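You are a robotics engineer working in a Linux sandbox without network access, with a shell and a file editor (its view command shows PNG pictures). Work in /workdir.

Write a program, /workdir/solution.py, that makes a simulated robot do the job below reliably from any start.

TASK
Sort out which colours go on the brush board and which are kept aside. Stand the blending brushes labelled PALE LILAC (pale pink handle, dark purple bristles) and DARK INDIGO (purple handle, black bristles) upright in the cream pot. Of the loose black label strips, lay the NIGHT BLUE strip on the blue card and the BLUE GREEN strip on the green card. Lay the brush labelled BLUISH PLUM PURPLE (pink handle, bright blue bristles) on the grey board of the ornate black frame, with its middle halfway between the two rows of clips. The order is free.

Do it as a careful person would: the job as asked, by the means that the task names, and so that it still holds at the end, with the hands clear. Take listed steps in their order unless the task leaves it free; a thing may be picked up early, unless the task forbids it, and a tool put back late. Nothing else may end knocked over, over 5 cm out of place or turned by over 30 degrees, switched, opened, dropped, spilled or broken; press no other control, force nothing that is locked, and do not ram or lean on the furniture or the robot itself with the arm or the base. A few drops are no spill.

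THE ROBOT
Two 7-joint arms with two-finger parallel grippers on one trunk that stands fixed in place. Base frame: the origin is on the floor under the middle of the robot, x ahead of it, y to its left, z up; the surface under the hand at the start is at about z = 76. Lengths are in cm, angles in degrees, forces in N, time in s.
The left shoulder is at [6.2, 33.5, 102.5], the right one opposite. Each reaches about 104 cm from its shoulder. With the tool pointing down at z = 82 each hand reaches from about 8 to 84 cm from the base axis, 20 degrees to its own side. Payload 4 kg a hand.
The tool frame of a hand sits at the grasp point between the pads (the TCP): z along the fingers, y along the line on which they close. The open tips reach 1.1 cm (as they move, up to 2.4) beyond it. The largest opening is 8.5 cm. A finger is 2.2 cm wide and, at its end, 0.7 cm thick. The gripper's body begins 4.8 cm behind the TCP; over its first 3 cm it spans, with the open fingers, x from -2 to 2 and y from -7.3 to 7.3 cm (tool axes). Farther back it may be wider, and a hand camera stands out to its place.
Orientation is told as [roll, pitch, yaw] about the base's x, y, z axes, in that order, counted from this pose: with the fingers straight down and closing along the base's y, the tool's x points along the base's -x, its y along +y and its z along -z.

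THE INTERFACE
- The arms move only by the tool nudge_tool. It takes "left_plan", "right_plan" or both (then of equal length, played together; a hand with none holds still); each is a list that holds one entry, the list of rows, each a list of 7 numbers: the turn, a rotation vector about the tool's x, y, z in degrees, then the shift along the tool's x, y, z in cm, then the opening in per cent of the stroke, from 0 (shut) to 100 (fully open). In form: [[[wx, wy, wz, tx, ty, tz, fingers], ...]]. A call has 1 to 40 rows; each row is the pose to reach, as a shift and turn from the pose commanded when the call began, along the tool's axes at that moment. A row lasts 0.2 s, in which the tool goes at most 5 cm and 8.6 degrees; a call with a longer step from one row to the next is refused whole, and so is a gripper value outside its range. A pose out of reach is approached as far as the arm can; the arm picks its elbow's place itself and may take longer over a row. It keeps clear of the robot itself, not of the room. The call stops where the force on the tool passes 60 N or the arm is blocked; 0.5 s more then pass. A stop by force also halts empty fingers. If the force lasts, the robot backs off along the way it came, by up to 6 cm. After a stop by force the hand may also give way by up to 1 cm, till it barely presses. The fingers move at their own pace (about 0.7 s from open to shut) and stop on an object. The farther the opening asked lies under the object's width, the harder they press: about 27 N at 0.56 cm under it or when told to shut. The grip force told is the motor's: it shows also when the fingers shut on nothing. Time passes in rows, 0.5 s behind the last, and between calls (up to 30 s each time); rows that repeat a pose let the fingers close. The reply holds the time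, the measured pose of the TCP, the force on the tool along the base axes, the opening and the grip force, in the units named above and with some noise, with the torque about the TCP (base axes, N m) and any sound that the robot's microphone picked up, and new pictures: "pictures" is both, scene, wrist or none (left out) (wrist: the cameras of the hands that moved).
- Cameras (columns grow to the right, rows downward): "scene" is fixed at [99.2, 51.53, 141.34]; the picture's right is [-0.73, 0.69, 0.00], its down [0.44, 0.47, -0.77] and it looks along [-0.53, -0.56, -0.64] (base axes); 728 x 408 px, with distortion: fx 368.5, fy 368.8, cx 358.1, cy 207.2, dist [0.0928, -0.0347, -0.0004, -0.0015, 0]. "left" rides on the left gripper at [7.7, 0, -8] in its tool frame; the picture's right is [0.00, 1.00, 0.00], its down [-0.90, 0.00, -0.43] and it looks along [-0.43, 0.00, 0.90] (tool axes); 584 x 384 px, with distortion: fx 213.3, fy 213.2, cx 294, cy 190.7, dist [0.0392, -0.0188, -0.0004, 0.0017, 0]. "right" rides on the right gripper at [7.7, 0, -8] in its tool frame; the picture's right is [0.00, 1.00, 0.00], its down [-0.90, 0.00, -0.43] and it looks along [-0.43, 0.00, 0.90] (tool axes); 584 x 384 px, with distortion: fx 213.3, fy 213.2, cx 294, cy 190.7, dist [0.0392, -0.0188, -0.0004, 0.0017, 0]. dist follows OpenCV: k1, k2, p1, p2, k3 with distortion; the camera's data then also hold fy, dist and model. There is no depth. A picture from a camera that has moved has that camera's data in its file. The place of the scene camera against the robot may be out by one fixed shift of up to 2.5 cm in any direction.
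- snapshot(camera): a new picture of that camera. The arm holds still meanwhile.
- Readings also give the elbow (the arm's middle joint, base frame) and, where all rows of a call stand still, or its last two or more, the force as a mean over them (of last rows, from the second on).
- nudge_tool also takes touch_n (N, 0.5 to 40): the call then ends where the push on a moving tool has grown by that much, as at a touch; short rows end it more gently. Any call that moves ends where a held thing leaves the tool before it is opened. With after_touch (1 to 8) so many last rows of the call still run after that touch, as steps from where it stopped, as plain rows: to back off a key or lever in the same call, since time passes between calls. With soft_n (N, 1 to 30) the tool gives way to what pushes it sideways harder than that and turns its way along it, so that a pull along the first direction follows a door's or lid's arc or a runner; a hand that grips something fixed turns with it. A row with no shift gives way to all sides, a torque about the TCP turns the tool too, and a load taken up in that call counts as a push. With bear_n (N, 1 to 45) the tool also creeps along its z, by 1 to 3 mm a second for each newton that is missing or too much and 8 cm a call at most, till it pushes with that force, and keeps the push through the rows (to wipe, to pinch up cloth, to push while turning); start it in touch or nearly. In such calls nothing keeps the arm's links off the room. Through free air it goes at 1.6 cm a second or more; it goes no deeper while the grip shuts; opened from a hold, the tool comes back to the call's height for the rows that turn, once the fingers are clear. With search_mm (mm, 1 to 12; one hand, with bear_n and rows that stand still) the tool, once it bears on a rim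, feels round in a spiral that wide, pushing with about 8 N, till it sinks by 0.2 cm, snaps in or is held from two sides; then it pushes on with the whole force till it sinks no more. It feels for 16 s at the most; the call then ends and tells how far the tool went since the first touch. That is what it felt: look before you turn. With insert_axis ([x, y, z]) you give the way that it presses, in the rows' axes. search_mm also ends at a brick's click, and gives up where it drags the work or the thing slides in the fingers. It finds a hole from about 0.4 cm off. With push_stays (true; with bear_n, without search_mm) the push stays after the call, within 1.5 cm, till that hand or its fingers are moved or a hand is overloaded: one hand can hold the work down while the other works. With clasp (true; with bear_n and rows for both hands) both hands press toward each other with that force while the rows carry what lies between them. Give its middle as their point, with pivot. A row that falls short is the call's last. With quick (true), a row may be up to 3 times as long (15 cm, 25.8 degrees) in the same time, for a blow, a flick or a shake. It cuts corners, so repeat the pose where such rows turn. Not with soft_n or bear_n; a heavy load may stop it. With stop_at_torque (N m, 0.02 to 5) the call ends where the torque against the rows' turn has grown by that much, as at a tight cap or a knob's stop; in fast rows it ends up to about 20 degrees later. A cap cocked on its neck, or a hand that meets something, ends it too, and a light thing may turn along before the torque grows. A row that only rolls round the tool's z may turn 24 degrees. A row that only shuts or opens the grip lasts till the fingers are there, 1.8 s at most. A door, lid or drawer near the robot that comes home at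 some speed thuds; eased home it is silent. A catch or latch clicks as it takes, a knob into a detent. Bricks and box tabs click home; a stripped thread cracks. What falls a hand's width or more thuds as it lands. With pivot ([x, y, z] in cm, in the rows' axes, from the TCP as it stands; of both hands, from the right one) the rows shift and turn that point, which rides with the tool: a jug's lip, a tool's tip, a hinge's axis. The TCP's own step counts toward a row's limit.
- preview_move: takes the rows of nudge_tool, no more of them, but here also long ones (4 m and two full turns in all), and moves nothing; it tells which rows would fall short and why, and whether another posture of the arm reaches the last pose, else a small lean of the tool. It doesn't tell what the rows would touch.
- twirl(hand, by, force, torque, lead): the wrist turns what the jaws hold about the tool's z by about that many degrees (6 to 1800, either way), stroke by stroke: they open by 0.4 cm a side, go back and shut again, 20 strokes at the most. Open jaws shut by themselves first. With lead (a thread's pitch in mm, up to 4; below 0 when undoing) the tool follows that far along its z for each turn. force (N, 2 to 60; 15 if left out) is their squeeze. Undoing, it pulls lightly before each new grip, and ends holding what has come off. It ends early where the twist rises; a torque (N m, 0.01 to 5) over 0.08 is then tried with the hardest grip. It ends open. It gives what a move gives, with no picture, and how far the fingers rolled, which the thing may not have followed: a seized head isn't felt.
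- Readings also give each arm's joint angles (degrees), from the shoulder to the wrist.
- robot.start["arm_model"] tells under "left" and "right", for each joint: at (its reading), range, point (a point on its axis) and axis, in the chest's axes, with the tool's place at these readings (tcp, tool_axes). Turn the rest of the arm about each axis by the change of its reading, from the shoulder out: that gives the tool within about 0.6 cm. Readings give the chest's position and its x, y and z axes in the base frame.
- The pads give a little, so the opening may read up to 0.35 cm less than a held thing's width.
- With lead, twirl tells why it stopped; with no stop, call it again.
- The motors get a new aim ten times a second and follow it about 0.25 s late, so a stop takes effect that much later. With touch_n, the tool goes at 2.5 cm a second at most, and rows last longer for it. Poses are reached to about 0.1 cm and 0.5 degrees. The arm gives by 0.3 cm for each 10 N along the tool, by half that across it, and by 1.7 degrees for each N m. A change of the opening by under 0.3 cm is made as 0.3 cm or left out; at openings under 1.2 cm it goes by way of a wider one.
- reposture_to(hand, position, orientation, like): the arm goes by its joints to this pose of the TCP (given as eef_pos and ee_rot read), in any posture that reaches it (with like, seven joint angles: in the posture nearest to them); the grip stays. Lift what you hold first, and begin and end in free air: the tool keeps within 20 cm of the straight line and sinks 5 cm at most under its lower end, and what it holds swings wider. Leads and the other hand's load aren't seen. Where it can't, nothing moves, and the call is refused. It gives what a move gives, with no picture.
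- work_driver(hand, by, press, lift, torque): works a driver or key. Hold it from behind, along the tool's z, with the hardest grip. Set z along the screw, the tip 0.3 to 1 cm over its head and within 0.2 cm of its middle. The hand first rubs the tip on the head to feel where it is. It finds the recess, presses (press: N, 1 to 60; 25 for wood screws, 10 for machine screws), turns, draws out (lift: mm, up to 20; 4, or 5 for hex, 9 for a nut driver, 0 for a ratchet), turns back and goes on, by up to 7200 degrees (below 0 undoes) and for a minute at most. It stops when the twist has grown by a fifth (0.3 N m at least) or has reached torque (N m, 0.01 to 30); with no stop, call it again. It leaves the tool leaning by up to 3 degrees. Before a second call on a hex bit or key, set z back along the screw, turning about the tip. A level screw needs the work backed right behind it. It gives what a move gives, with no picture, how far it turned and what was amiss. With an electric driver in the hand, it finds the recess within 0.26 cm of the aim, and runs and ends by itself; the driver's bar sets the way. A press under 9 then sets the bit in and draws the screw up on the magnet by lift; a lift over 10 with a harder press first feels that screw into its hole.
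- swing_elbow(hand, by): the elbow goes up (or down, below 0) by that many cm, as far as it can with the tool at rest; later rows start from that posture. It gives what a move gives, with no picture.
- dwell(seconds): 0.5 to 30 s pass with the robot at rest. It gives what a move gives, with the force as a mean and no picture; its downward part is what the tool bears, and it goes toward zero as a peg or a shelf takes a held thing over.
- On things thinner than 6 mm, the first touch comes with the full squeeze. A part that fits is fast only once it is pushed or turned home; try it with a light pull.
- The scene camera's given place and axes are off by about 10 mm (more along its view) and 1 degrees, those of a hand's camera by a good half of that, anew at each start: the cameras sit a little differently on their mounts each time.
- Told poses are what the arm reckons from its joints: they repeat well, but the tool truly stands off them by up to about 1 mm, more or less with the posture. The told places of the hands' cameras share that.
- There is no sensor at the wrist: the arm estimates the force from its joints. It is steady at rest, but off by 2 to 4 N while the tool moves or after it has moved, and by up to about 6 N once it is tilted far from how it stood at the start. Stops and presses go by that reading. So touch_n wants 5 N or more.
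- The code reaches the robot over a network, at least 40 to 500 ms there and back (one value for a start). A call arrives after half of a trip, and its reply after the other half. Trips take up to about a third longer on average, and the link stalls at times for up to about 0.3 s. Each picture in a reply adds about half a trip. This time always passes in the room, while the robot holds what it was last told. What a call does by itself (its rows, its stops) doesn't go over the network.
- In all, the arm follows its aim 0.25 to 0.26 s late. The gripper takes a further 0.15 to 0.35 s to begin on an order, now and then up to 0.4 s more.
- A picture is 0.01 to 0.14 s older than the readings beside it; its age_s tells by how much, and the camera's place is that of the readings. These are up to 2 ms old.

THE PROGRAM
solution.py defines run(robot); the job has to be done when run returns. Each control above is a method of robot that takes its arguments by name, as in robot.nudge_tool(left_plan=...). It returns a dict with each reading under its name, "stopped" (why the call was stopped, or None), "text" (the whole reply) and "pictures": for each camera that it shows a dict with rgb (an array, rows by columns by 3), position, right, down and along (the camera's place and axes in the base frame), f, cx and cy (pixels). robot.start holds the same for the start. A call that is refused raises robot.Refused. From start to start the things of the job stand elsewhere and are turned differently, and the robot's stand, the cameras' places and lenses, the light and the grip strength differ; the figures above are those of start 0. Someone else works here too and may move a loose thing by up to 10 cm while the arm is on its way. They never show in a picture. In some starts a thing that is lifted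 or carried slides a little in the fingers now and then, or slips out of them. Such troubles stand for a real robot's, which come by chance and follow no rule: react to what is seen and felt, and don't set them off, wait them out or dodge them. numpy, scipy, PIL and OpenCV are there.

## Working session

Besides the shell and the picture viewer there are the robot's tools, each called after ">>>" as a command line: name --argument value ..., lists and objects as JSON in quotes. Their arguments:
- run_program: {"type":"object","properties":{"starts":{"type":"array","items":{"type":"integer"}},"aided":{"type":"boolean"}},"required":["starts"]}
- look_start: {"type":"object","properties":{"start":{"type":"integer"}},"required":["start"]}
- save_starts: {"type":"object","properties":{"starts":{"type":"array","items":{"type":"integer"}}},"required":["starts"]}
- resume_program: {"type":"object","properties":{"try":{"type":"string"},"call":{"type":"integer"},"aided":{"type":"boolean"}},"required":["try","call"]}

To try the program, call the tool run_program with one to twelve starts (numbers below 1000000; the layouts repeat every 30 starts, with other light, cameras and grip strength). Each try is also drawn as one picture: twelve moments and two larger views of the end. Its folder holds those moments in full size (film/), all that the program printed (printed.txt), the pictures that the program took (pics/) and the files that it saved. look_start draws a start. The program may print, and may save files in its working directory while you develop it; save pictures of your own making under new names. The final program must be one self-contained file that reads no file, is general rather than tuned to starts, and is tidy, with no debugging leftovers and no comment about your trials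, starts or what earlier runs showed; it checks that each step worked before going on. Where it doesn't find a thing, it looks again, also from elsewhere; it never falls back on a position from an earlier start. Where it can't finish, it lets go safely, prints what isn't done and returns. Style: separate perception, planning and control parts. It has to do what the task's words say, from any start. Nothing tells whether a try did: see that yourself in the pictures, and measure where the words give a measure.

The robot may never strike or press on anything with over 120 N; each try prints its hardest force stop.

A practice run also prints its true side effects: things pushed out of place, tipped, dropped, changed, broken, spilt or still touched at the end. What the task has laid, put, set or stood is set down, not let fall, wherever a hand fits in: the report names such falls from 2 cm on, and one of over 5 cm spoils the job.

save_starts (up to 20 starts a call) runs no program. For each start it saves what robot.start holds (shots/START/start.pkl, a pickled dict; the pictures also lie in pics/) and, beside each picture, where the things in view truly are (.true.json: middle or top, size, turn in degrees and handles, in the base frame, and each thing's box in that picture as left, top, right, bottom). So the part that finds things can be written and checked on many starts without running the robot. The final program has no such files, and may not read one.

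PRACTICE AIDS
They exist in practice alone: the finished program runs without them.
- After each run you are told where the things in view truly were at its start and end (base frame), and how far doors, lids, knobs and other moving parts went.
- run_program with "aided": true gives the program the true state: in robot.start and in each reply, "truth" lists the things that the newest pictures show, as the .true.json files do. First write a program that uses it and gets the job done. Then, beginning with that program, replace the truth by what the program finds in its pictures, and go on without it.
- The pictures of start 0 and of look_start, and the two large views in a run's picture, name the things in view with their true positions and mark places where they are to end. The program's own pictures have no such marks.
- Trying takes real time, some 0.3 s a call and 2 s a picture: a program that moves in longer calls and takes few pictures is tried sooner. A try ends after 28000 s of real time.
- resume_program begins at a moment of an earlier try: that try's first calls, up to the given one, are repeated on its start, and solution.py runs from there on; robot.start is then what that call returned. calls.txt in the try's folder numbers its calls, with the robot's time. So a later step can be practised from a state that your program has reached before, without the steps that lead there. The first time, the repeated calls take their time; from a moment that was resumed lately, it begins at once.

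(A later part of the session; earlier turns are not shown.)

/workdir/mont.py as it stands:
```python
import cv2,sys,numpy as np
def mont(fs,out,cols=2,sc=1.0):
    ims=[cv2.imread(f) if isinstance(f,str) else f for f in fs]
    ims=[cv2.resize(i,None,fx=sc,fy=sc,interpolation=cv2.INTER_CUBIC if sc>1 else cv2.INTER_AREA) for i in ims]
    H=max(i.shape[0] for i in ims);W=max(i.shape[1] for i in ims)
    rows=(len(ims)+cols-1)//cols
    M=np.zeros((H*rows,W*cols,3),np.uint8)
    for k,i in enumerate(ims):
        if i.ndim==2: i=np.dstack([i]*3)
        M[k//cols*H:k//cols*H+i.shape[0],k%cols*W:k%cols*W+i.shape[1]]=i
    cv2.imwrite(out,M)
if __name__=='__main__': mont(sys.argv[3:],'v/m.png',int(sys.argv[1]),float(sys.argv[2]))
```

>>> run_program --starts '[219,220,222,223,224,225]'

```text
start 219: the program ran to its end; ended at 617 s after 335 calls; force stops 0; side effects: none; picture: runs/033_start219/film.png
truly, at the start (base frame, cm): blending brush middle [62.5, -2.9, 77.2], turned 9.0 degrees; brush pot middle [32.8, 23.5, 81.0], turned -115.0 degrees; blending brush middle [62.2, -17.9, 77.2], turned 4.0 degrees; label strip middle [65.8, -33.6, 76.1], its own corners [[66.3, -30.3, 76.3], [64.5, -36.6, 76.3], [65.3, -36.9, 76.3], [67.1, -30.6, 76.3]], 100% lying open; blank card middle [29.3, -12.7, 76.0], turned -126.0 degrees; label strip middle [61.2, -30.6, 76.1], its own corners [[59.1, -27.5, 76.1], [62.5, -34.2, 76.1], [63.3, -33.7, 76.1], [59.9, -27.1, 76.1]], 100% lying open; blank card middle [38.1, -35.1, 76.0], turned -36.0 degrees; blending brush middle [62.6, -12.3, 77.2], turned 1.0 degrees; board middle top [79.5, 19.0, 76.9], turned -90.0 degrees; label strip middle [49.2, -28.7, 76.0], its own corners [[49.5, -25.0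, 76.1], [48.0, -32.2, 76.1], [48.9, -32.4, 76.1], [50.4, -25.2, 76.1]], 100% lying open; label strip middle [51.0, -15.0, 76.0], its own corners [[49.7, -11.5, 76.1], [51.5, -18.8, 76.1], [52.3, -18.5, 76.1], [50.5, -11.3, 76.1]], 100% lying open; blending brush middle [67.2, 9.5, 78.1], turned -1.0 degrees; label strip middle [52.4, -30.2, 76.1], its own corners [[51.5, -26.8, 76.2], [52.4, -33.7, 76.2], [53.3, -33.6, 76.2], [52.4, -26.7, 76.2]], 100% lying open; sixth lower clip tongue middle [70.4, 9.3, 77.6], turned to -0.0 degrees (shut 0.0, open 28.0); blending brush middle [67.9, 13.0, 78.1], turned 2.0 degrees; label strip middle [55.2, -29.1, 76.1], its own corners [[55.3, -25.6, 76.2], [54.2, -32.5, 76.3], [55.1, -32.6, 76.3], [56.2, -25.7, 76.2]], 100% lying open
truly, at the end (base frame, cm): blending brush middle [35.0, 27.4, 84.0], turned 61.0 degrees; brush pot middle [32.8, 23.8, 81.0], turned -117.0 degrees; blending brush middle [31.1, 20.0, 83.9], turned -131.0 degrees; label strip middle [29.1, -12.6, 76.2], its own corners [[29.0, -9.2, 76.3], [28.3, -15.8, 76.3], [29.2, -15.9, 76.3], [29.9, -9.3, 76.3]], 100% lying open; blank card middle [29.3, -12.7, 76.0], turned -126.0 degrees; label strip middle [38.0, -35.1, 76.1], its own corners [[36.1, -31.9, 76.2], [39.1, -38.7, 76.2], [40.0, -38.3, 76.2], [36.9, -31.5, 76.2]], 100% lying open; blank card middle [38.1, -35.1, 76.0], turned -36.0 degrees; blending brush middle [77.9, 19.1, 78.1], turned -89.0 degrees; board middle top [79.5, 19.0, 76.9], turned -90.0 degrees; blank card middle [60.0, 66.5, 76.0], turned -86.0 degrees; loose clip tongue middle [53.0, -44.8, 77.1], turned to -0.0 degrees (shut 0.0, open 28.0); loose clip tongue middle [55.6, -47.9, 77.1], turned to -0.0 degrees (shut 0.0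, open 28.0); adhesive clip middle [55.6, -48.0, 76.5], turned -110.0 degrees; adhesive clip middle [53.1, -44.8, 76.5], turned -10.0 degrees
truly, parts that move: sixth lower clip tongue turns from 0 (shut) to 28 (open) degrees: -0 at the start, -0 to -0 on the way, -0 at the end; loose clip tongue turns from 0 (shut) to 28 (open) degrees: -0 at the start, -0 to -0 on the way, -0 at the end; loose clip tongue turns from 0 (shut) to 28 (open) degrees: -0 at the start, -0 to -0 on the way, -0 at the end; loose clip tongue turns from 0 (shut) to 28 (open) degrees: -0 at the start, -0 to -0 on the way, -0 at the end; loose clip tongue turns from 0 (shut) to 28 (open) degrees: -0 at the start, -0 to -0 on the way, -0 at the end; third lower clip tongue turns from 0 (shut) to 28 (open) degrees: -0 at the start, -0 to -0 on the way, -0 at the end; first lower clip tongue turns from 0 (shut) to 28 (open) degrees: -0 at the start, -0 to -0 on the way, -0 at the end; fourth lower clip tongue turns from 0 (shut) to 28 (open) degrees: -0 at the start, -0 to -0 on the way, -0 at the end
DARK INDIGO: no hand gets over DARK INDIGO with a grip that serves
done: BLUISH PLUM PURPLE to the grey board
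done: NIGHT BLUE to the blue card
done: BLUE GREEN to the green card
done: DARK INDIGO to the cream pot
done: PALE LILAC to the cream pot

start 220: the program ran to its end; ended at 513 s after 267 calls; force stops 0; side effects: none; picture: runs/033_start220/film.png
truly, at the start (base frame, cm): blending brush middle [62.5, -2.9, 77.2], turned 9.0 degrees; brush pot middle [40.0, 23.3, 81.0], turned -83.0 degrees; blending brush middle [62.2, -17.9, 77.2], turned 4.0 degrees; label strip middle [65.8, -33.6, 76.1], its own corners [[66.3, -30.3, 76.3], [64.5, -36.6, 76.3], [65.3, -36.9, 76.3], [67.1, -30.6, 76.3]], 100% lying open; blank card middle [36.2, 4.8, 76.0], turned 111.0 degrees; label strip middle [61.2, -30.6, 76.1], its own corners [[59.1, -27.5, 76.1], [62.5, -34.1, 76.1], [63.3, -33.7, 76.1], [59.9, -27.1, 76.1]], 100% lying open; blank card middle [42.2, -20.0, 76.0], turned -1.0 degrees; blending brush middle [62.6, -12.3, 77.2], turned 1.0 degrees; board middle top [79.5, 19.0, 76.9], turned -90.0 degrees; blending brush middle [67.2, 9.6, 78.1], turned -1.0 degrees; label strip middle [49.2, -28.7, 76.0], its own corners [[49.5, -25.0, 76.1], [48.0, -32.2, 76.1], [48.9, -32.4, 76.1], [50.4, -25.2, 76.1]], 100% lying open; blending brush middle [67.9, 13.1, 78.1], turned 2.0 degrees; fifth lower clip tongue middle [70.7, 12.9, 77.6], turned to -0.0 degrees (shut 0.0, open 28.0); fourth lower clip tongue middle [70.6, 16.6, 77.6], turned to -0.0 degrees (shut 0.0, open 28.0); sixth lower clip tongue middle [70.4, 9.3, 77.6], turned to -0.0 degrees (shut 0.0, open 28.0); label strip middle [52.4, -30.2, 76.1], its own corners [[51.5, -26.8, 76.2], [52.4, -33.7, 76.2], [53.3, -33.6, 76.2], [52.4, -26.7, 76.2]], 100% lying open
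truly, at the end (base frame, cm): blending brush middle [39.3, 27.4, 83.9], turned 101.0 degrees; brush pot middle [40.0, 23.3, 81.0], turned -83.0 degrees; blending brush middle [37.3, 20.0, 84.0], turned -132.0 degrees; label strip middle [36.0, 4.9, 76.2], its own corners [[36.0, 8.2, 76.3], [35.1, 1.7, 76.3], [36.0, 1.6, 76.3], [36.9, 8.1, 76.3]], 100% lying open; blank card middle [36.2, 4.8, 76.0], turned 111.0 degrees; label strip middle [42.2, -19.9, 76.1], its own corners [[40.0, -16.9, 76.2], [43.6, -23.4, 76.2], [44.4, -23.0, 76.2], [40.7, -16.4, 76.2]], 100% lying open; blank card middle [42.2, -20.0, 76.0], turned -2.0 degrees; blending brush middle [77.8, 19.0, 78.1], turned -90.0 degrees; board middle top [79.5, 19.0, 76.9], turned -90.0 degrees; blank card middle [60.0, 66.5, 76.0], turned -86.0 degrees; adhesive clip middle [55.6, -48.0, 76.5], turned -110.0 degrees; adhesive clip middle [53.1, -44.8, 76.5], turned -10.0 degrees
truly, parts that move: fifth lower clip tongue turns from 0 (shut) to 28 (open) degrees: -0 at the start, -0 to -0 on the way, -0 at the end; fourth lower clip tongue turns from 0 (shut) to 28 (open) degrees: -0 at the start, -0 to -0 on the way, -0 at the end; sixth lower clip tongue turns from 0 (shut) to 28 (open) degrees: -0 at the start, -0 to -0 on the way, -0 at the end; loose clip tongue turns from 0 (shut) to 28 (open) degrees: -0 at the start, -0 to -0 on the way, -0 at the end; loose clip tongue turns from 0 (shut) to 28 (open) degrees: -0 at the start, -0 to -0 on the way, -0 at the end; loose clip tongue turns from 0 (shut) to 28 (open) degrees: -0 at the start, -0 to -0 on the way, -0 at the end; second lower clip tongue turns from 0 (shut) to 28 (open) degrees: -0 at the start, -0 to -0 on the way, -0 at the end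; third lower clip tongue turns from 0 (shut) to 28 (open) degrees: -0 at the start, -0 to -0 on the way, -0 at the end
done: BLUISH PLUM PURPLE to the grey board
done: NIGHT BLUE to the blue card
done: BLUE GREEN to the green card
done: DARK INDIGO to the cream pot
done: PALE LILAC to the cream pot

start 222: the program ran to its end; ended at 545 s after 278 calls; force stops 0; side effects: none; picture: runs/033_start222/film.png
truly, at the start (base frame, cm): blending brush middle [62.5, 7.1, 77.2], turned 9.0 degrees; brush pot middle [34.3, 36.9, 81.0], turned -40.0 degrees; blending brush middle [62.2, -7.9, 77.2], turned 4.0 degrees; label strip middle [65.8, -23.6, 76.1], its own corners [[66.3, -20.3, 76.3], [64.5, -26.6, 76.3], [65.3, -26.9, 76.3], [67.1, -20.6, 76.3]], 100% lying open; blank card middle [37.4, 1.6, 76.0], turned 110.0 degrees; label strip middle [61.2, -20.6, 76.1], its own corners [[59.1, -17.5, 76.1], [62.5, -24.2, 76.1], [63.3, -23.7, 76.1], [59.9, -17.1, 76.1]], 100% lying open; blank card middle [37.0, -20.0, 76.0], turned 121.0 degrees; blending brush middle [62.6, -2.3, 77.2], turned 1.0 degrees; board middle top [79.5, 29.0, 76.9], turned -90.0 degrees; label strip middle [49.2, -18.7, 76.0], its own corners [[49.5, -15.0, 76.1], [48.0, -22.2, 76.1], [48.9, -22.4, 76.1], [50.4, -15.2, 76.1]], 100% lying open; label strip middle [52.4, -20.2, 76.1], its own corners [[51.5, -16.8, 76.2], [52.4, -23.7, 76.2], [53.3, -23.6, 76.2], [52.4, -16.7, 76.2]], 100% lying open; label strip middle [51.0, -5.0, 76.0], its own corners [[49.7, -1.5, 76.1], [51.5, -8.8, 76.1], [52.3, -8.5, 76.1], [50.5, -1.3, 76.1]], 100% lying open; label strip middle [55.2, -19.1, 76.1], its own corners [[55.3, -15.6, 76.2], [54.2, -22.5, 76.3], [55.1,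 -22.6, 76.3], [56.2, -15.7, 76.2]], 100% lying open; loose clip tongue middle [55.7, -31.7, 77.1], turned to -0.0 degrees (shut 0.0, open 28.0); adhesive clip middle [55.7, -31.8, 76.5], turned -78.0 degrees; loose clip tongue middle [53.0, -34.8, 77.1], turned to -0.0 degrees (shut 0.0, open 28.0)
truly, at the end (base frame, cm): blending brush middle [34.3, 41.2, 84.0], turned 86.0 degrees; brush pot middle [34.3, 36.9, 81.0], turned -40.0 degrees; blending brush middle [33.7, 32.7, 84.0], turned -95.0 degrees; label strip middle [37.4, 1.7, 76.2], its own corners [[37.6, 5.0, 76.3], [36.4, -1.5, 76.3], [37.3, -1.6, 76.3], [38.5, 4.8, 76.3]], 100% lying open; blank card middle [37.4, 1.6, 76.0], turned 110.0 degrees; label strip middle [36.8, -20.0, 76.1], its own corners [[34.5, -17.0, 76.2], [38.4, -23.4, 76.2], [39.1, -23.0, 76.2], [35.3, -16.5, 76.2]], 100% lying open; blank card middle [37.0, -20.0, 76.0], turned 121.0 degrees; blending brush middle [78.2, 29.2, 78.1], turned 90.0 degrees; board middle top [79.5, 29.0, 76.9], turned -90.0 degrees
truly, parts that move: loose clip tongue turns from 0 (shut) to 28 (open) degrees: -0 at the start, -0 to -0 on the way, -0 at the end; loose clip tongue turns from 0 (shut) to 28 (open) degrees: -0 at the start, -0 to -0 on the way, -0 at the end; loose clip tongue turns from 0 (shut) to 28 (open) degrees: -0 at the start, -0 to -0 on the way, -0 at the end; fifth lower clip tongue turns from 0 (shut) to 28 (open) degrees: -0 at the start, -0 to -0 on the way, -0 at the end; sixth lower clip tongue turns from 0 (shut) to 28 (open) degrees: -0 at the start, -0 to -0 on the way, -0 at the end; fourth lower clip tongue turns from 0 (shut) to 28 (open) degrees: -0 at the start, -0 to -0 on the way, -0 at the end; third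 lower clip tongue turns from 0 (shut) to 28 (open) degrees: -0 at the start, -0 to -0 on the way, -0 at the end; second lower clip tongue turns from 0 (shut) to 28 (open) degrees: -0 at the start, -0 to -0 on the way, -0 at the end
done: BLUISH PLUM PURPLE to the grey board
done: NIGHT BLUE to the blue card
done: BLUE GREEN to the green card
done: DARK INDIGO to the cream pot
done: PALE LILAC to the cream pot

start 223: the program ran to its end; ended at 535 s after 290 calls; force stops 0; side effects: none; picture: runs/033_start223/film.png
truly, at the start (base frame, cm): blending brush middle [67.5, 2.1, 77.2], turned 9.0 degrees; brush pot middle [45.6, 20.0, 81.0], turned -22.0 degrees; blending brush middle [67.2, -12.9, 77.2], turned 4.0 degrees; label strip middle [70.8, -28.6, 76.1], its own corners [[71.3, -25.3, 76.3], [69.5, -31.6, 76.3], [70.3, -31.9, 76.3], [72.1, -25.6, 76.3]], 100% lying open; blank card middle [34.5, -8.3, 76.0], turned -64.0 degrees; label strip middle [66.2, -25.6, 76.1], its own corners [[64.1, -22.5, 76.1], [67.5, -29.2, 76.1], [68.3, -28.7, 76.1], [64.9, -22.1, 76.1]], 100% lying open; blank card middle [36.5, -44.9, 76.0], turned -93.0 degrees; blending brush middle [67.6, -7.3, 77.2], turned 1.0 degrees; board middle top [84.5, 24.0, 76.9], turned -90.0 degrees; loose clip tongue middle [58.0, -39.8, 77.1], turned to -0.0 degrees (shut 0.0, open 28.0); label strip middle [54.2, -23.7, 76.0], its own corners [[54.5, -20.0, 76.1], [53.0, -27.2, 76.1], [53.9, -27.4, 76.1], [55.4, -20.2, 76.1]], 100% lying open; adhesive clip middle [58.1, -39.8, 76.5], turned -10.0 degrees; loose clip tongue middle [60.7, -36.7, 77.1], turned to -0.0 degrees (shut 0.0, open 28.0); label strip middle [57.4, -25.2, 76.1], its own corners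 [[56.5, -21.8, 76.2], [57.4, -28.7, 76.2], [58.3, -28.6, 76.2], [57.4, -21.7, 76.2]], 100% lying open; adhesive clip middle [60.7, -36.8, 76.5], turned -78.0 degrees; clip tray middle [59.5, -40.0, 76.8], turned -90.0 degrees
truly, at the end (base frame, cm): blending brush middle [41.3, 18.7, 83.9], turned -161.0 degrees; brush pot middle [45.2, 20.1, 81.0], turned -19.0 degrees; blending brush middle [46.4, 16.1, 83.9], turned -61.0 degrees; label strip middle [34.2, -8.4, 76.2], its own corners [[34.0, -5.0, 76.3], [33.6, -11.6, 76.3], [34.4, -11.7, 76.3], [34.9, -5.1, 76.3]], 100% lying open; blank card middle [34.5, -8.3, 76.0], turned -64.0 degrees; label strip middle [36.6, -45.0, 76.1], its own corners [[34.5, -41.8, 76.2], [37.9, -48.5, 76.2], [38.7, -48.1, 76.2], [35.3, -41.4, 76.2]], 100% lying open; blank card middle [36.5, -44.9, 76.0], turned -93.0 degrees; blending brush middle [82.8, 24.1, 78.1], turned 91.0 degrees; board middle top [84.5, 24.0, 76.9], turned -90.0 degrees
truly, parts that move: loose clip tongue turns from 0 (shut) to 28 (open) degrees: -0 at the start, -0 to -0 on the way, -0 at the end; loose clip tongue turns from 0 (shut) to 28 (open) degrees: -0 at the start, -0 to -0 on the way, -0 at the end; loose clip tongue turns from 0 (shut) to 28 (open) degrees: -0 at the start, -0 to -0 on the way, -0 at the end; third lower clip tongue turns from 0 (shut) to 28 (open) degrees: -0 at the start, -0 to -0 on the way, -0 at the end; sixth lower clip tongue turns from 0 (shut) to 28 (open) degrees: -0 at the start, -0 to -0 on the way, -0 at the end; fourth lower clip tongue turns from 0 (shut) to 28 (open) degrees: -0 at the start, -0 to -0 on the way, -0 at the end; fifth lower clip tongue turns from 0 (shut) to 28 (open) degrees: -0 at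 the start, -0 to -0 on the way, -0 at the end; second lower clip tongue turns from 0 (shut) to 28 (open) degrees: -0 at the start, -0 to -0 on the way, -0 at the end
done: BLUISH PLUM PURPLE to the grey board
done: NIGHT BLUE to the blue card
done: BLUE GREEN to the green card
done: DARK INDIGO to the cream pot
done: PALE LILAC to the cream pot

start 224: the program ran to its end; ended at 490 s after 265 calls; force stops 0; side effects: none; picture: runs/033_start224/film.png
truly, at the start (base frame, cm): blending brush middle [62.5, 7.1, 77.2], turned 9.0 degrees; brush pot middle [32.5, 33.0, 81.0], turned -24.0 degrees; blending brush middle [62.2, -7.9, 77.2], turned 4.0 degrees; label strip middle [65.8, -23.6, 76.1], its own corners [[66.3, -20.3, 76.3], [64.5, -26.6, 76.3], [65.3, -26.9, 76.3], [67.1, -20.6, 76.3]], 100% lying open; blank card middle [33.7, -1.0, 76.0], turned -40.0 degrees; label strip middle [61.2, -20.6, 76.1], its own corners [[59.1, -17.5, 76.1], [62.5, -24.2, 76.1], [63.3, -23.7, 76.1], [59.9, -17.1, 76.1]], 100% lying open; blank card middle [36.6, -38.1, 76.0], turned 20.0 degrees; blending brush middle [62.6, -2.3, 77.2], turned 1.0 degrees; board middle top [79.5, 29.0, 76.9], turned -90.0 degrees; label strip middle [49.2, -18.7, 76.0], its own corners [[49.5, -15.0, 76.1], [48.0, -22.2, 76.1], [48.9, -22.4, 76.1], [50.4, -15.2, 76.1]], 100% lying open; label strip middle [52.4, -20.2, 76.1], its own corners [[51.5, -16.8, 76.2], [52.4, -23.7, 76.2], [53.3, -23.6, 76.2], [52.4, -16.7, 76.2]], 100% lying open; label strip middle [55.2, -19.1, 76.1], its own corners [[55.3, -15.6, 76.2], [54.2, -22.5, 76.3], [55.1, -22.6, 76.3], [56.2, -15.7, 76.2]], 100% lying open; label strip middle [51.0, -5.0, 76.0], its own corners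 [[49.7, -1.5, 76.1], [51.5, -8.8, 76.1], [52.3, -8.5, 76.1], [50.5, -1.3, 76.1]], 100% lying open; loose clip tongue middle [55.7, -31.7, 77.1], turned to -0.0 degrees (shut 0.0, open 28.0); loose clip tongue middle [53.0, -34.8, 77.1], turned to -0.0 degrees (shut 0.0, open 28.0); adhesive clip middle [55.7, -31.8, 76.5], turned -78.0 degrees
truly, at the end (base frame, cm): blending brush middle [33.3, 37.2, 84.0], turned 72.0 degrees; brush pot middle [32.5, 33.0, 81.0], turned -24.0 degrees; blending brush middle [31.8, 28.8, 83.9], turned -97.0 degrees; label strip middle [33.5, -1.0, 76.2], its own corners [[33.7, 2.3, 76.3], [32.5, -4.1, 76.3], [33.4, -4.3, 76.3], [34.6, 2.2, 76.3]], 100% lying open; blank card middle [33.7, -1.0, 76.0], turned -40.0 degrees; label strip middle [36.5, -38.2, 76.1], its own corners [[34.9, -34.8, 76.2], [37.4, -41.9, 76.2], [38.2, -41.6, 76.2], [35.7, -34.5, 76.2]], 100% lying open; blank card middle [36.6, -38.1, 76.0], turned 20.0 degrees; blending brush middle [78.2, 29.2, 78.1], turned 90.0 degrees; board middle top [79.5, 29.0, 76.9], turned -90.0 degrees
truly, parts that move: loose clip tongue turns from 0 (shut) to 28 (open) degrees: -0 at the start, -0 to -0 on the way, -0 at the end; loose clip tongue turns from 0 (shut) to 28 (open) degrees: -0 at the start, -0 to -0 on the way, -0 at the end; loose clip tongue turns from 0 (shut) to 28 (open) degrees: -0 at the start, -0 to -0 on the way, -0 at the end; fifth lower clip tongue turns from 0 (shut) to 28 (open) degrees: -0 at the start, -0 to -0 on the way, -0 at the end; sixth lower clip tongue turns from 0 (shut) to 28 (open) degrees: -0 at the start, -0 to -0 on the way, -0 at the end; fourth lower clip tongue turns from 0 (shut) to 28 (open) degrees: -0 at the start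, -0 to -0 on the way, -0 at the end; third lower clip tongue turns from 0 (shut) to 28 (open) degrees: -0 at the start, -0 to -0 on the way, -0 at the end; second lower clip tongue turns from 0 (shut) to 28 (open) degrees: -0 at the start, -0 to -0 on the way, -0 at the end
done: BLUISH PLUM PURPLE to the grey board
done: NIGHT BLUE to the blue card
done: BLUE GREEN to the green card
done: DARK INDIGO to the cream pot
done: PALE LILAC to the cream pot

start 225: the program ran to its end; ended at 507 s after 272 calls; force stops 0; side effects: none; picture: runs/033_start225/film.png
truly, at the start (base frame, cm): blending brush middle [67.5, 2.1, 77.2], turned 9.0 degrees; brush pot middle [44.8, 24.6, 81.0], turned 41.0 degrees; blending brush middle [67.2, -12.9, 77.2], turned 4.0 degrees; label strip middle [70.8, -28.6, 76.1], its own corners [[71.3, -25.3, 76.3], [69.5, -31.6, 76.3], [70.3, -31.9, 76.3], [72.1, -25.6, 76.3]], 100% lying open; blank card middle [39.1, 5.3, 76.0], turned 36.0 degrees; label strip middle [66.2, -25.6, 76.1], its own corners [[64.1, -22.5, 76.1], [67.5, -29.2, 76.1], [68.3, -28.7, 76.1], [64.9, -22.1, 76.1]], 100% lying open; blank card middle [42.1, -17.7, 76.0], turned 56.0 degrees; blending brush middle [67.6, -7.3, 77.2], turned 1.0 degrees; board middle top [84.5, 24.0, 76.9], turned -90.0 degrees; label strip middle [54.2, -23.7, 76.0], its own corners [[54.5, -20.0, 76.1], [53.0, -27.2, 76.1], [53.9, -27.4, 76.1], [55.4, -20.2, 76.1]], 100% lying open; label strip middle [57.4, -25.2, 76.1], its own corners [[56.5, -21.8, 76.2], [57.4, -28.7, 76.2], [58.3, -28.6, 76.2], [57.4, -21.7, 76.2]], 100% lying open; label strip middle [56.0, -10.0, 76.0], its own corners [[54.7, -6.5, 76.1], [56.5, -13.8, 76.1], [57.3, -13.5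, 76.1], [55.5, -6.3, 76.1]], 100% lying open; label strip middle [60.2, -24.1, 76.1], its own corners [[60.3, -20.6, 76.2], [59.2, -27.5, 76.3], [60.1, -27.6, 76.3], [61.2, -20.7, 76.2]], 100% lying open
truly, at the end (base frame, cm): blending brush middle [43.4, 28.7, 84.0], turned 116.0 degrees; brush pot middle [44.7, 24.7, 81.0], turned 40.0 degrees; blending brush middle [45.2, 20.6, 83.9], turned -87.0 degrees; label strip middle [39.1, 5.2, 76.2], its own corners [[38.3, 8.4, 76.3], [39.0, 1.9, 76.3], [39.9, 2.0, 76.3], [39.2, 8.5, 76.3]], 100% lying open; blank card middle [39.1, 5.3, 76.0], turned 36.0 degrees; label strip middle [42.1, -17.8, 76.1], its own corners [[40.0, -14.7, 76.2], [43.3, -21.4, 76.2], [44.2, -21.0, 76.2], [40.8, -14.3, 76.2]], 100% lying open; blank card middle [42.1, -17.7, 76.0], turned 56.0 degrees; blending brush middle [82.6, 24.0, 78.1], turned 90.0 degrees; board middle top [84.5, 24.0, 76.9], turned -90.0 degrees
truly, parts that move: loose clip tongue turns from 0 (shut) to 28 (open) degrees: -0 at the start, -0 to -0 on the way, -0 at the end; loose clip tongue turns from 0 (shut) to 28 (open) degrees: -0 at the start, -0 to -0 on the way, -0 at the end; loose clip tongue turns from 0 (shut) to 28 (open) degrees: -0 at the start, -0 to -0 on the way, -0 at the end; third lower clip tongue turns from 0 (shut) to 28 (open) degrees: -0 at the start, -0 to -0 on the way, -0 at the end; fourth lower clip tongue turns from 0 (shut) to 28 (open) degrees: -0 at the start, -0 to -0 on the way, -0 at the end; fifth lower clip tongue turns from 0 (shut) to 28 (open) degrees: -0 at the start, -0 to -0 on the way, -0 at the end; second lower clip tongue turns from 0 (shut) to 28 (open) degrees: -0 at the start, -0 to -0 on the way, -0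 at the end; sixth lower clip tongue turns from 0 (shut) to 28 (open) degrees: -0 at the start, -0 to -0 on the way, -0 at the end
done: BLUISH PLUM PURPLE to the grey board
done: NIGHT BLUE to the blue card
done: BLUE GREEN to the green card
done: DARK INDIGO to the cream pot
done: PALE LILAC to the cream pot
```

```bash
cd /workdir && md5sum solution.py && ls runs/033_start219 && sed -n '165,235p' runs/033_start219/calls.txt | cut -c1-110; ls runs/033_start219/pics | grep png | tr '\n' ' '
```

```text
66e2ed1da1fd018a1f54fb579507bc23  solution.py
calls.txt
film
film.png
pics
printed.txt
solution.py
165 302.6 s nudge_tool
166 303.1 s preview_move
167 308.9 s nudge_tool
168 309.9 s nudge_tool
169 309.9 s snapshot
170 314.1 s nudge_tool
171 314.5 s preview_move
172 317.9 s nudge_tool
173 319.0 s nudge_tool
174 319.0 s snapshot
175 320.2 s preview_move
176 323.2 s nudge_tool
177 324.2 s nudge_tool
178 325.2 s nudge_tool
179 327.6 s nudge_tool
180 327.7 s snapshot
181 329.0 s preview_move
182 330.8 s nudge_tool
183 330.9 s snapshot
184 333.3 s preview_move
185 334.4 s nudge_tool
186 334.5 s snapshot
187 336.9 s preview_move
188 338.0 s nudge_tool
189 338.1 s snapshot
190 339.9 s preview_move
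191 346.0 s nudge_tool
192 347.2 s nudge_tool
193 348.2 s nudge_tool
194 348.6 s preview_move
195 352.8 s nudge_tool
196 353.8 s nudge_tool
197 356.4 s nudge_tool
198 356.4 s snapshot
199 357.5 s preview_move
200 360.3 s nudge_tool
201 360.4 s snapshot
202 365.8 s preview_move
203 366.9 s nudge_tool
204 367.0 s snapshot
205 370.9 s nudge_tool
206 371.4 s preview_move
207 376.2 s nudge_tool
208 376.3 s snapshot
209 377.3 s nudge_tool
210 379.3 s nudge_tool
211 381.3 s nudge_tool
212 382.2 s nudge_tool
213 383.8 s nudge_tool
214 384.2 s preview_move
215 386.2 s nudge_tool
216 388.2 s nudge_tool
217 390.3 s nudge_tool
218 392.0 s nudge_tool
219 393.6 s nudge_tool
220 394.8 s preview_move
221 401.1 s nudge_tool
222 402.1 s nudge_tool
223 402.6 s preview_move
224 409.0 s nudge_tool
225 410.2 s nudge_tool
226 411.2 s nudge_tool
227 411.2 s snapshot
228 415.1 s nudge_tool
229 415.5 s preview_move
230 419.9 s nudge_tool
231 420.0 s snapshot
232 421.0 s nudge_tool
233 423.0 s nudge_tool
234 425.0 s nudge_tool
235 425.9 s nudge_tool
000_left.png 000_right.png 000_scene.png 004_right.png 007_right.png 011_right.png 014_right.png 018_right.png 022_left.png 025_left.png 029_left.png 032_left.png 036_left.png 040_left.png 044_left.png 049_left.png 071_left.png 076_left.png 085_right.png 088_right.png 092_right.png 095_right.png 100_right.png 103_right.png 107_right.png 112_right.png 119_right.png 123_right.png 131_right.png 134_right.png 138_right.png 142_right.png 150_right.png 153_right.png 161_right.png 169_left.png 173_left.png 178_left.png 199_right.png 205_right.png 211_right.png 214_right.png 217_right.png 221_right.png 231_left.png 234_left.png 237_left.png 242_left.png 262_right.png 266_right.png 275_right.png 291_left.png 295_left.png 298_left.png 302_left.png 320_left.png 325_left.png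 334_left.png 337_left.png 341_left.png 353_left.png 356_left.png 359_left.png 368_right.png 371_right.png 374_right.png 
```

```bash
cd /workdir && python - <<'E'
import cv2
from mont import mont
ims=[]
for n in '199_right 205_right 211_right 214_right 217_right 221_right 231_left 234_left 237_left 242_left 262_right 266_right'.split():
    im=cv2.imread(f'runs/033_start219/pics/{n}.png'); cv2.putText(im,n,(5,25),0,.8,(0,0,255),2); ims.append(im)
mont(ims,'v/m.png',4,0.65)
E
sed -n '138,166p' runs/033_start219/calls.txt | tr '\n' ';'
```

```text
138 251.3 s nudge_tool;139 251.8 s preview_move;140 256.0 s nudge_tool;141 257.0 s nudge_tool;142 257.0 s snapshot;143 260.4 s preview_move;144 264.8 s nudge_tool;145 265.8 s nudge_tool;146 265.9 s snapshot;147 269.4 s nudge_tool;148 269.8 s preview_move;149 273.7 s nudge_tool;150 273.8 s snapshot;151 275.0 s nudge_tool;152 276.9 s nudge_tool;153 278.7 s nudge_tool;154 279.7 s nudge_tool;155 281.2 s nudge_tool;156 281.6 s preview_move;157 284.9 s nudge_tool;158 285.8 s nudge_tool;159 287.8 s nudge_tool;160 289.9 s nudge_tool;161 291.9 s nudge_tool;162 293.4 s nudge_tool;163 294.6 s preview_move;164 301.6 s nudge_tool;165 302.6 s nudge_tool;166 303.1 s preview_move;
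```

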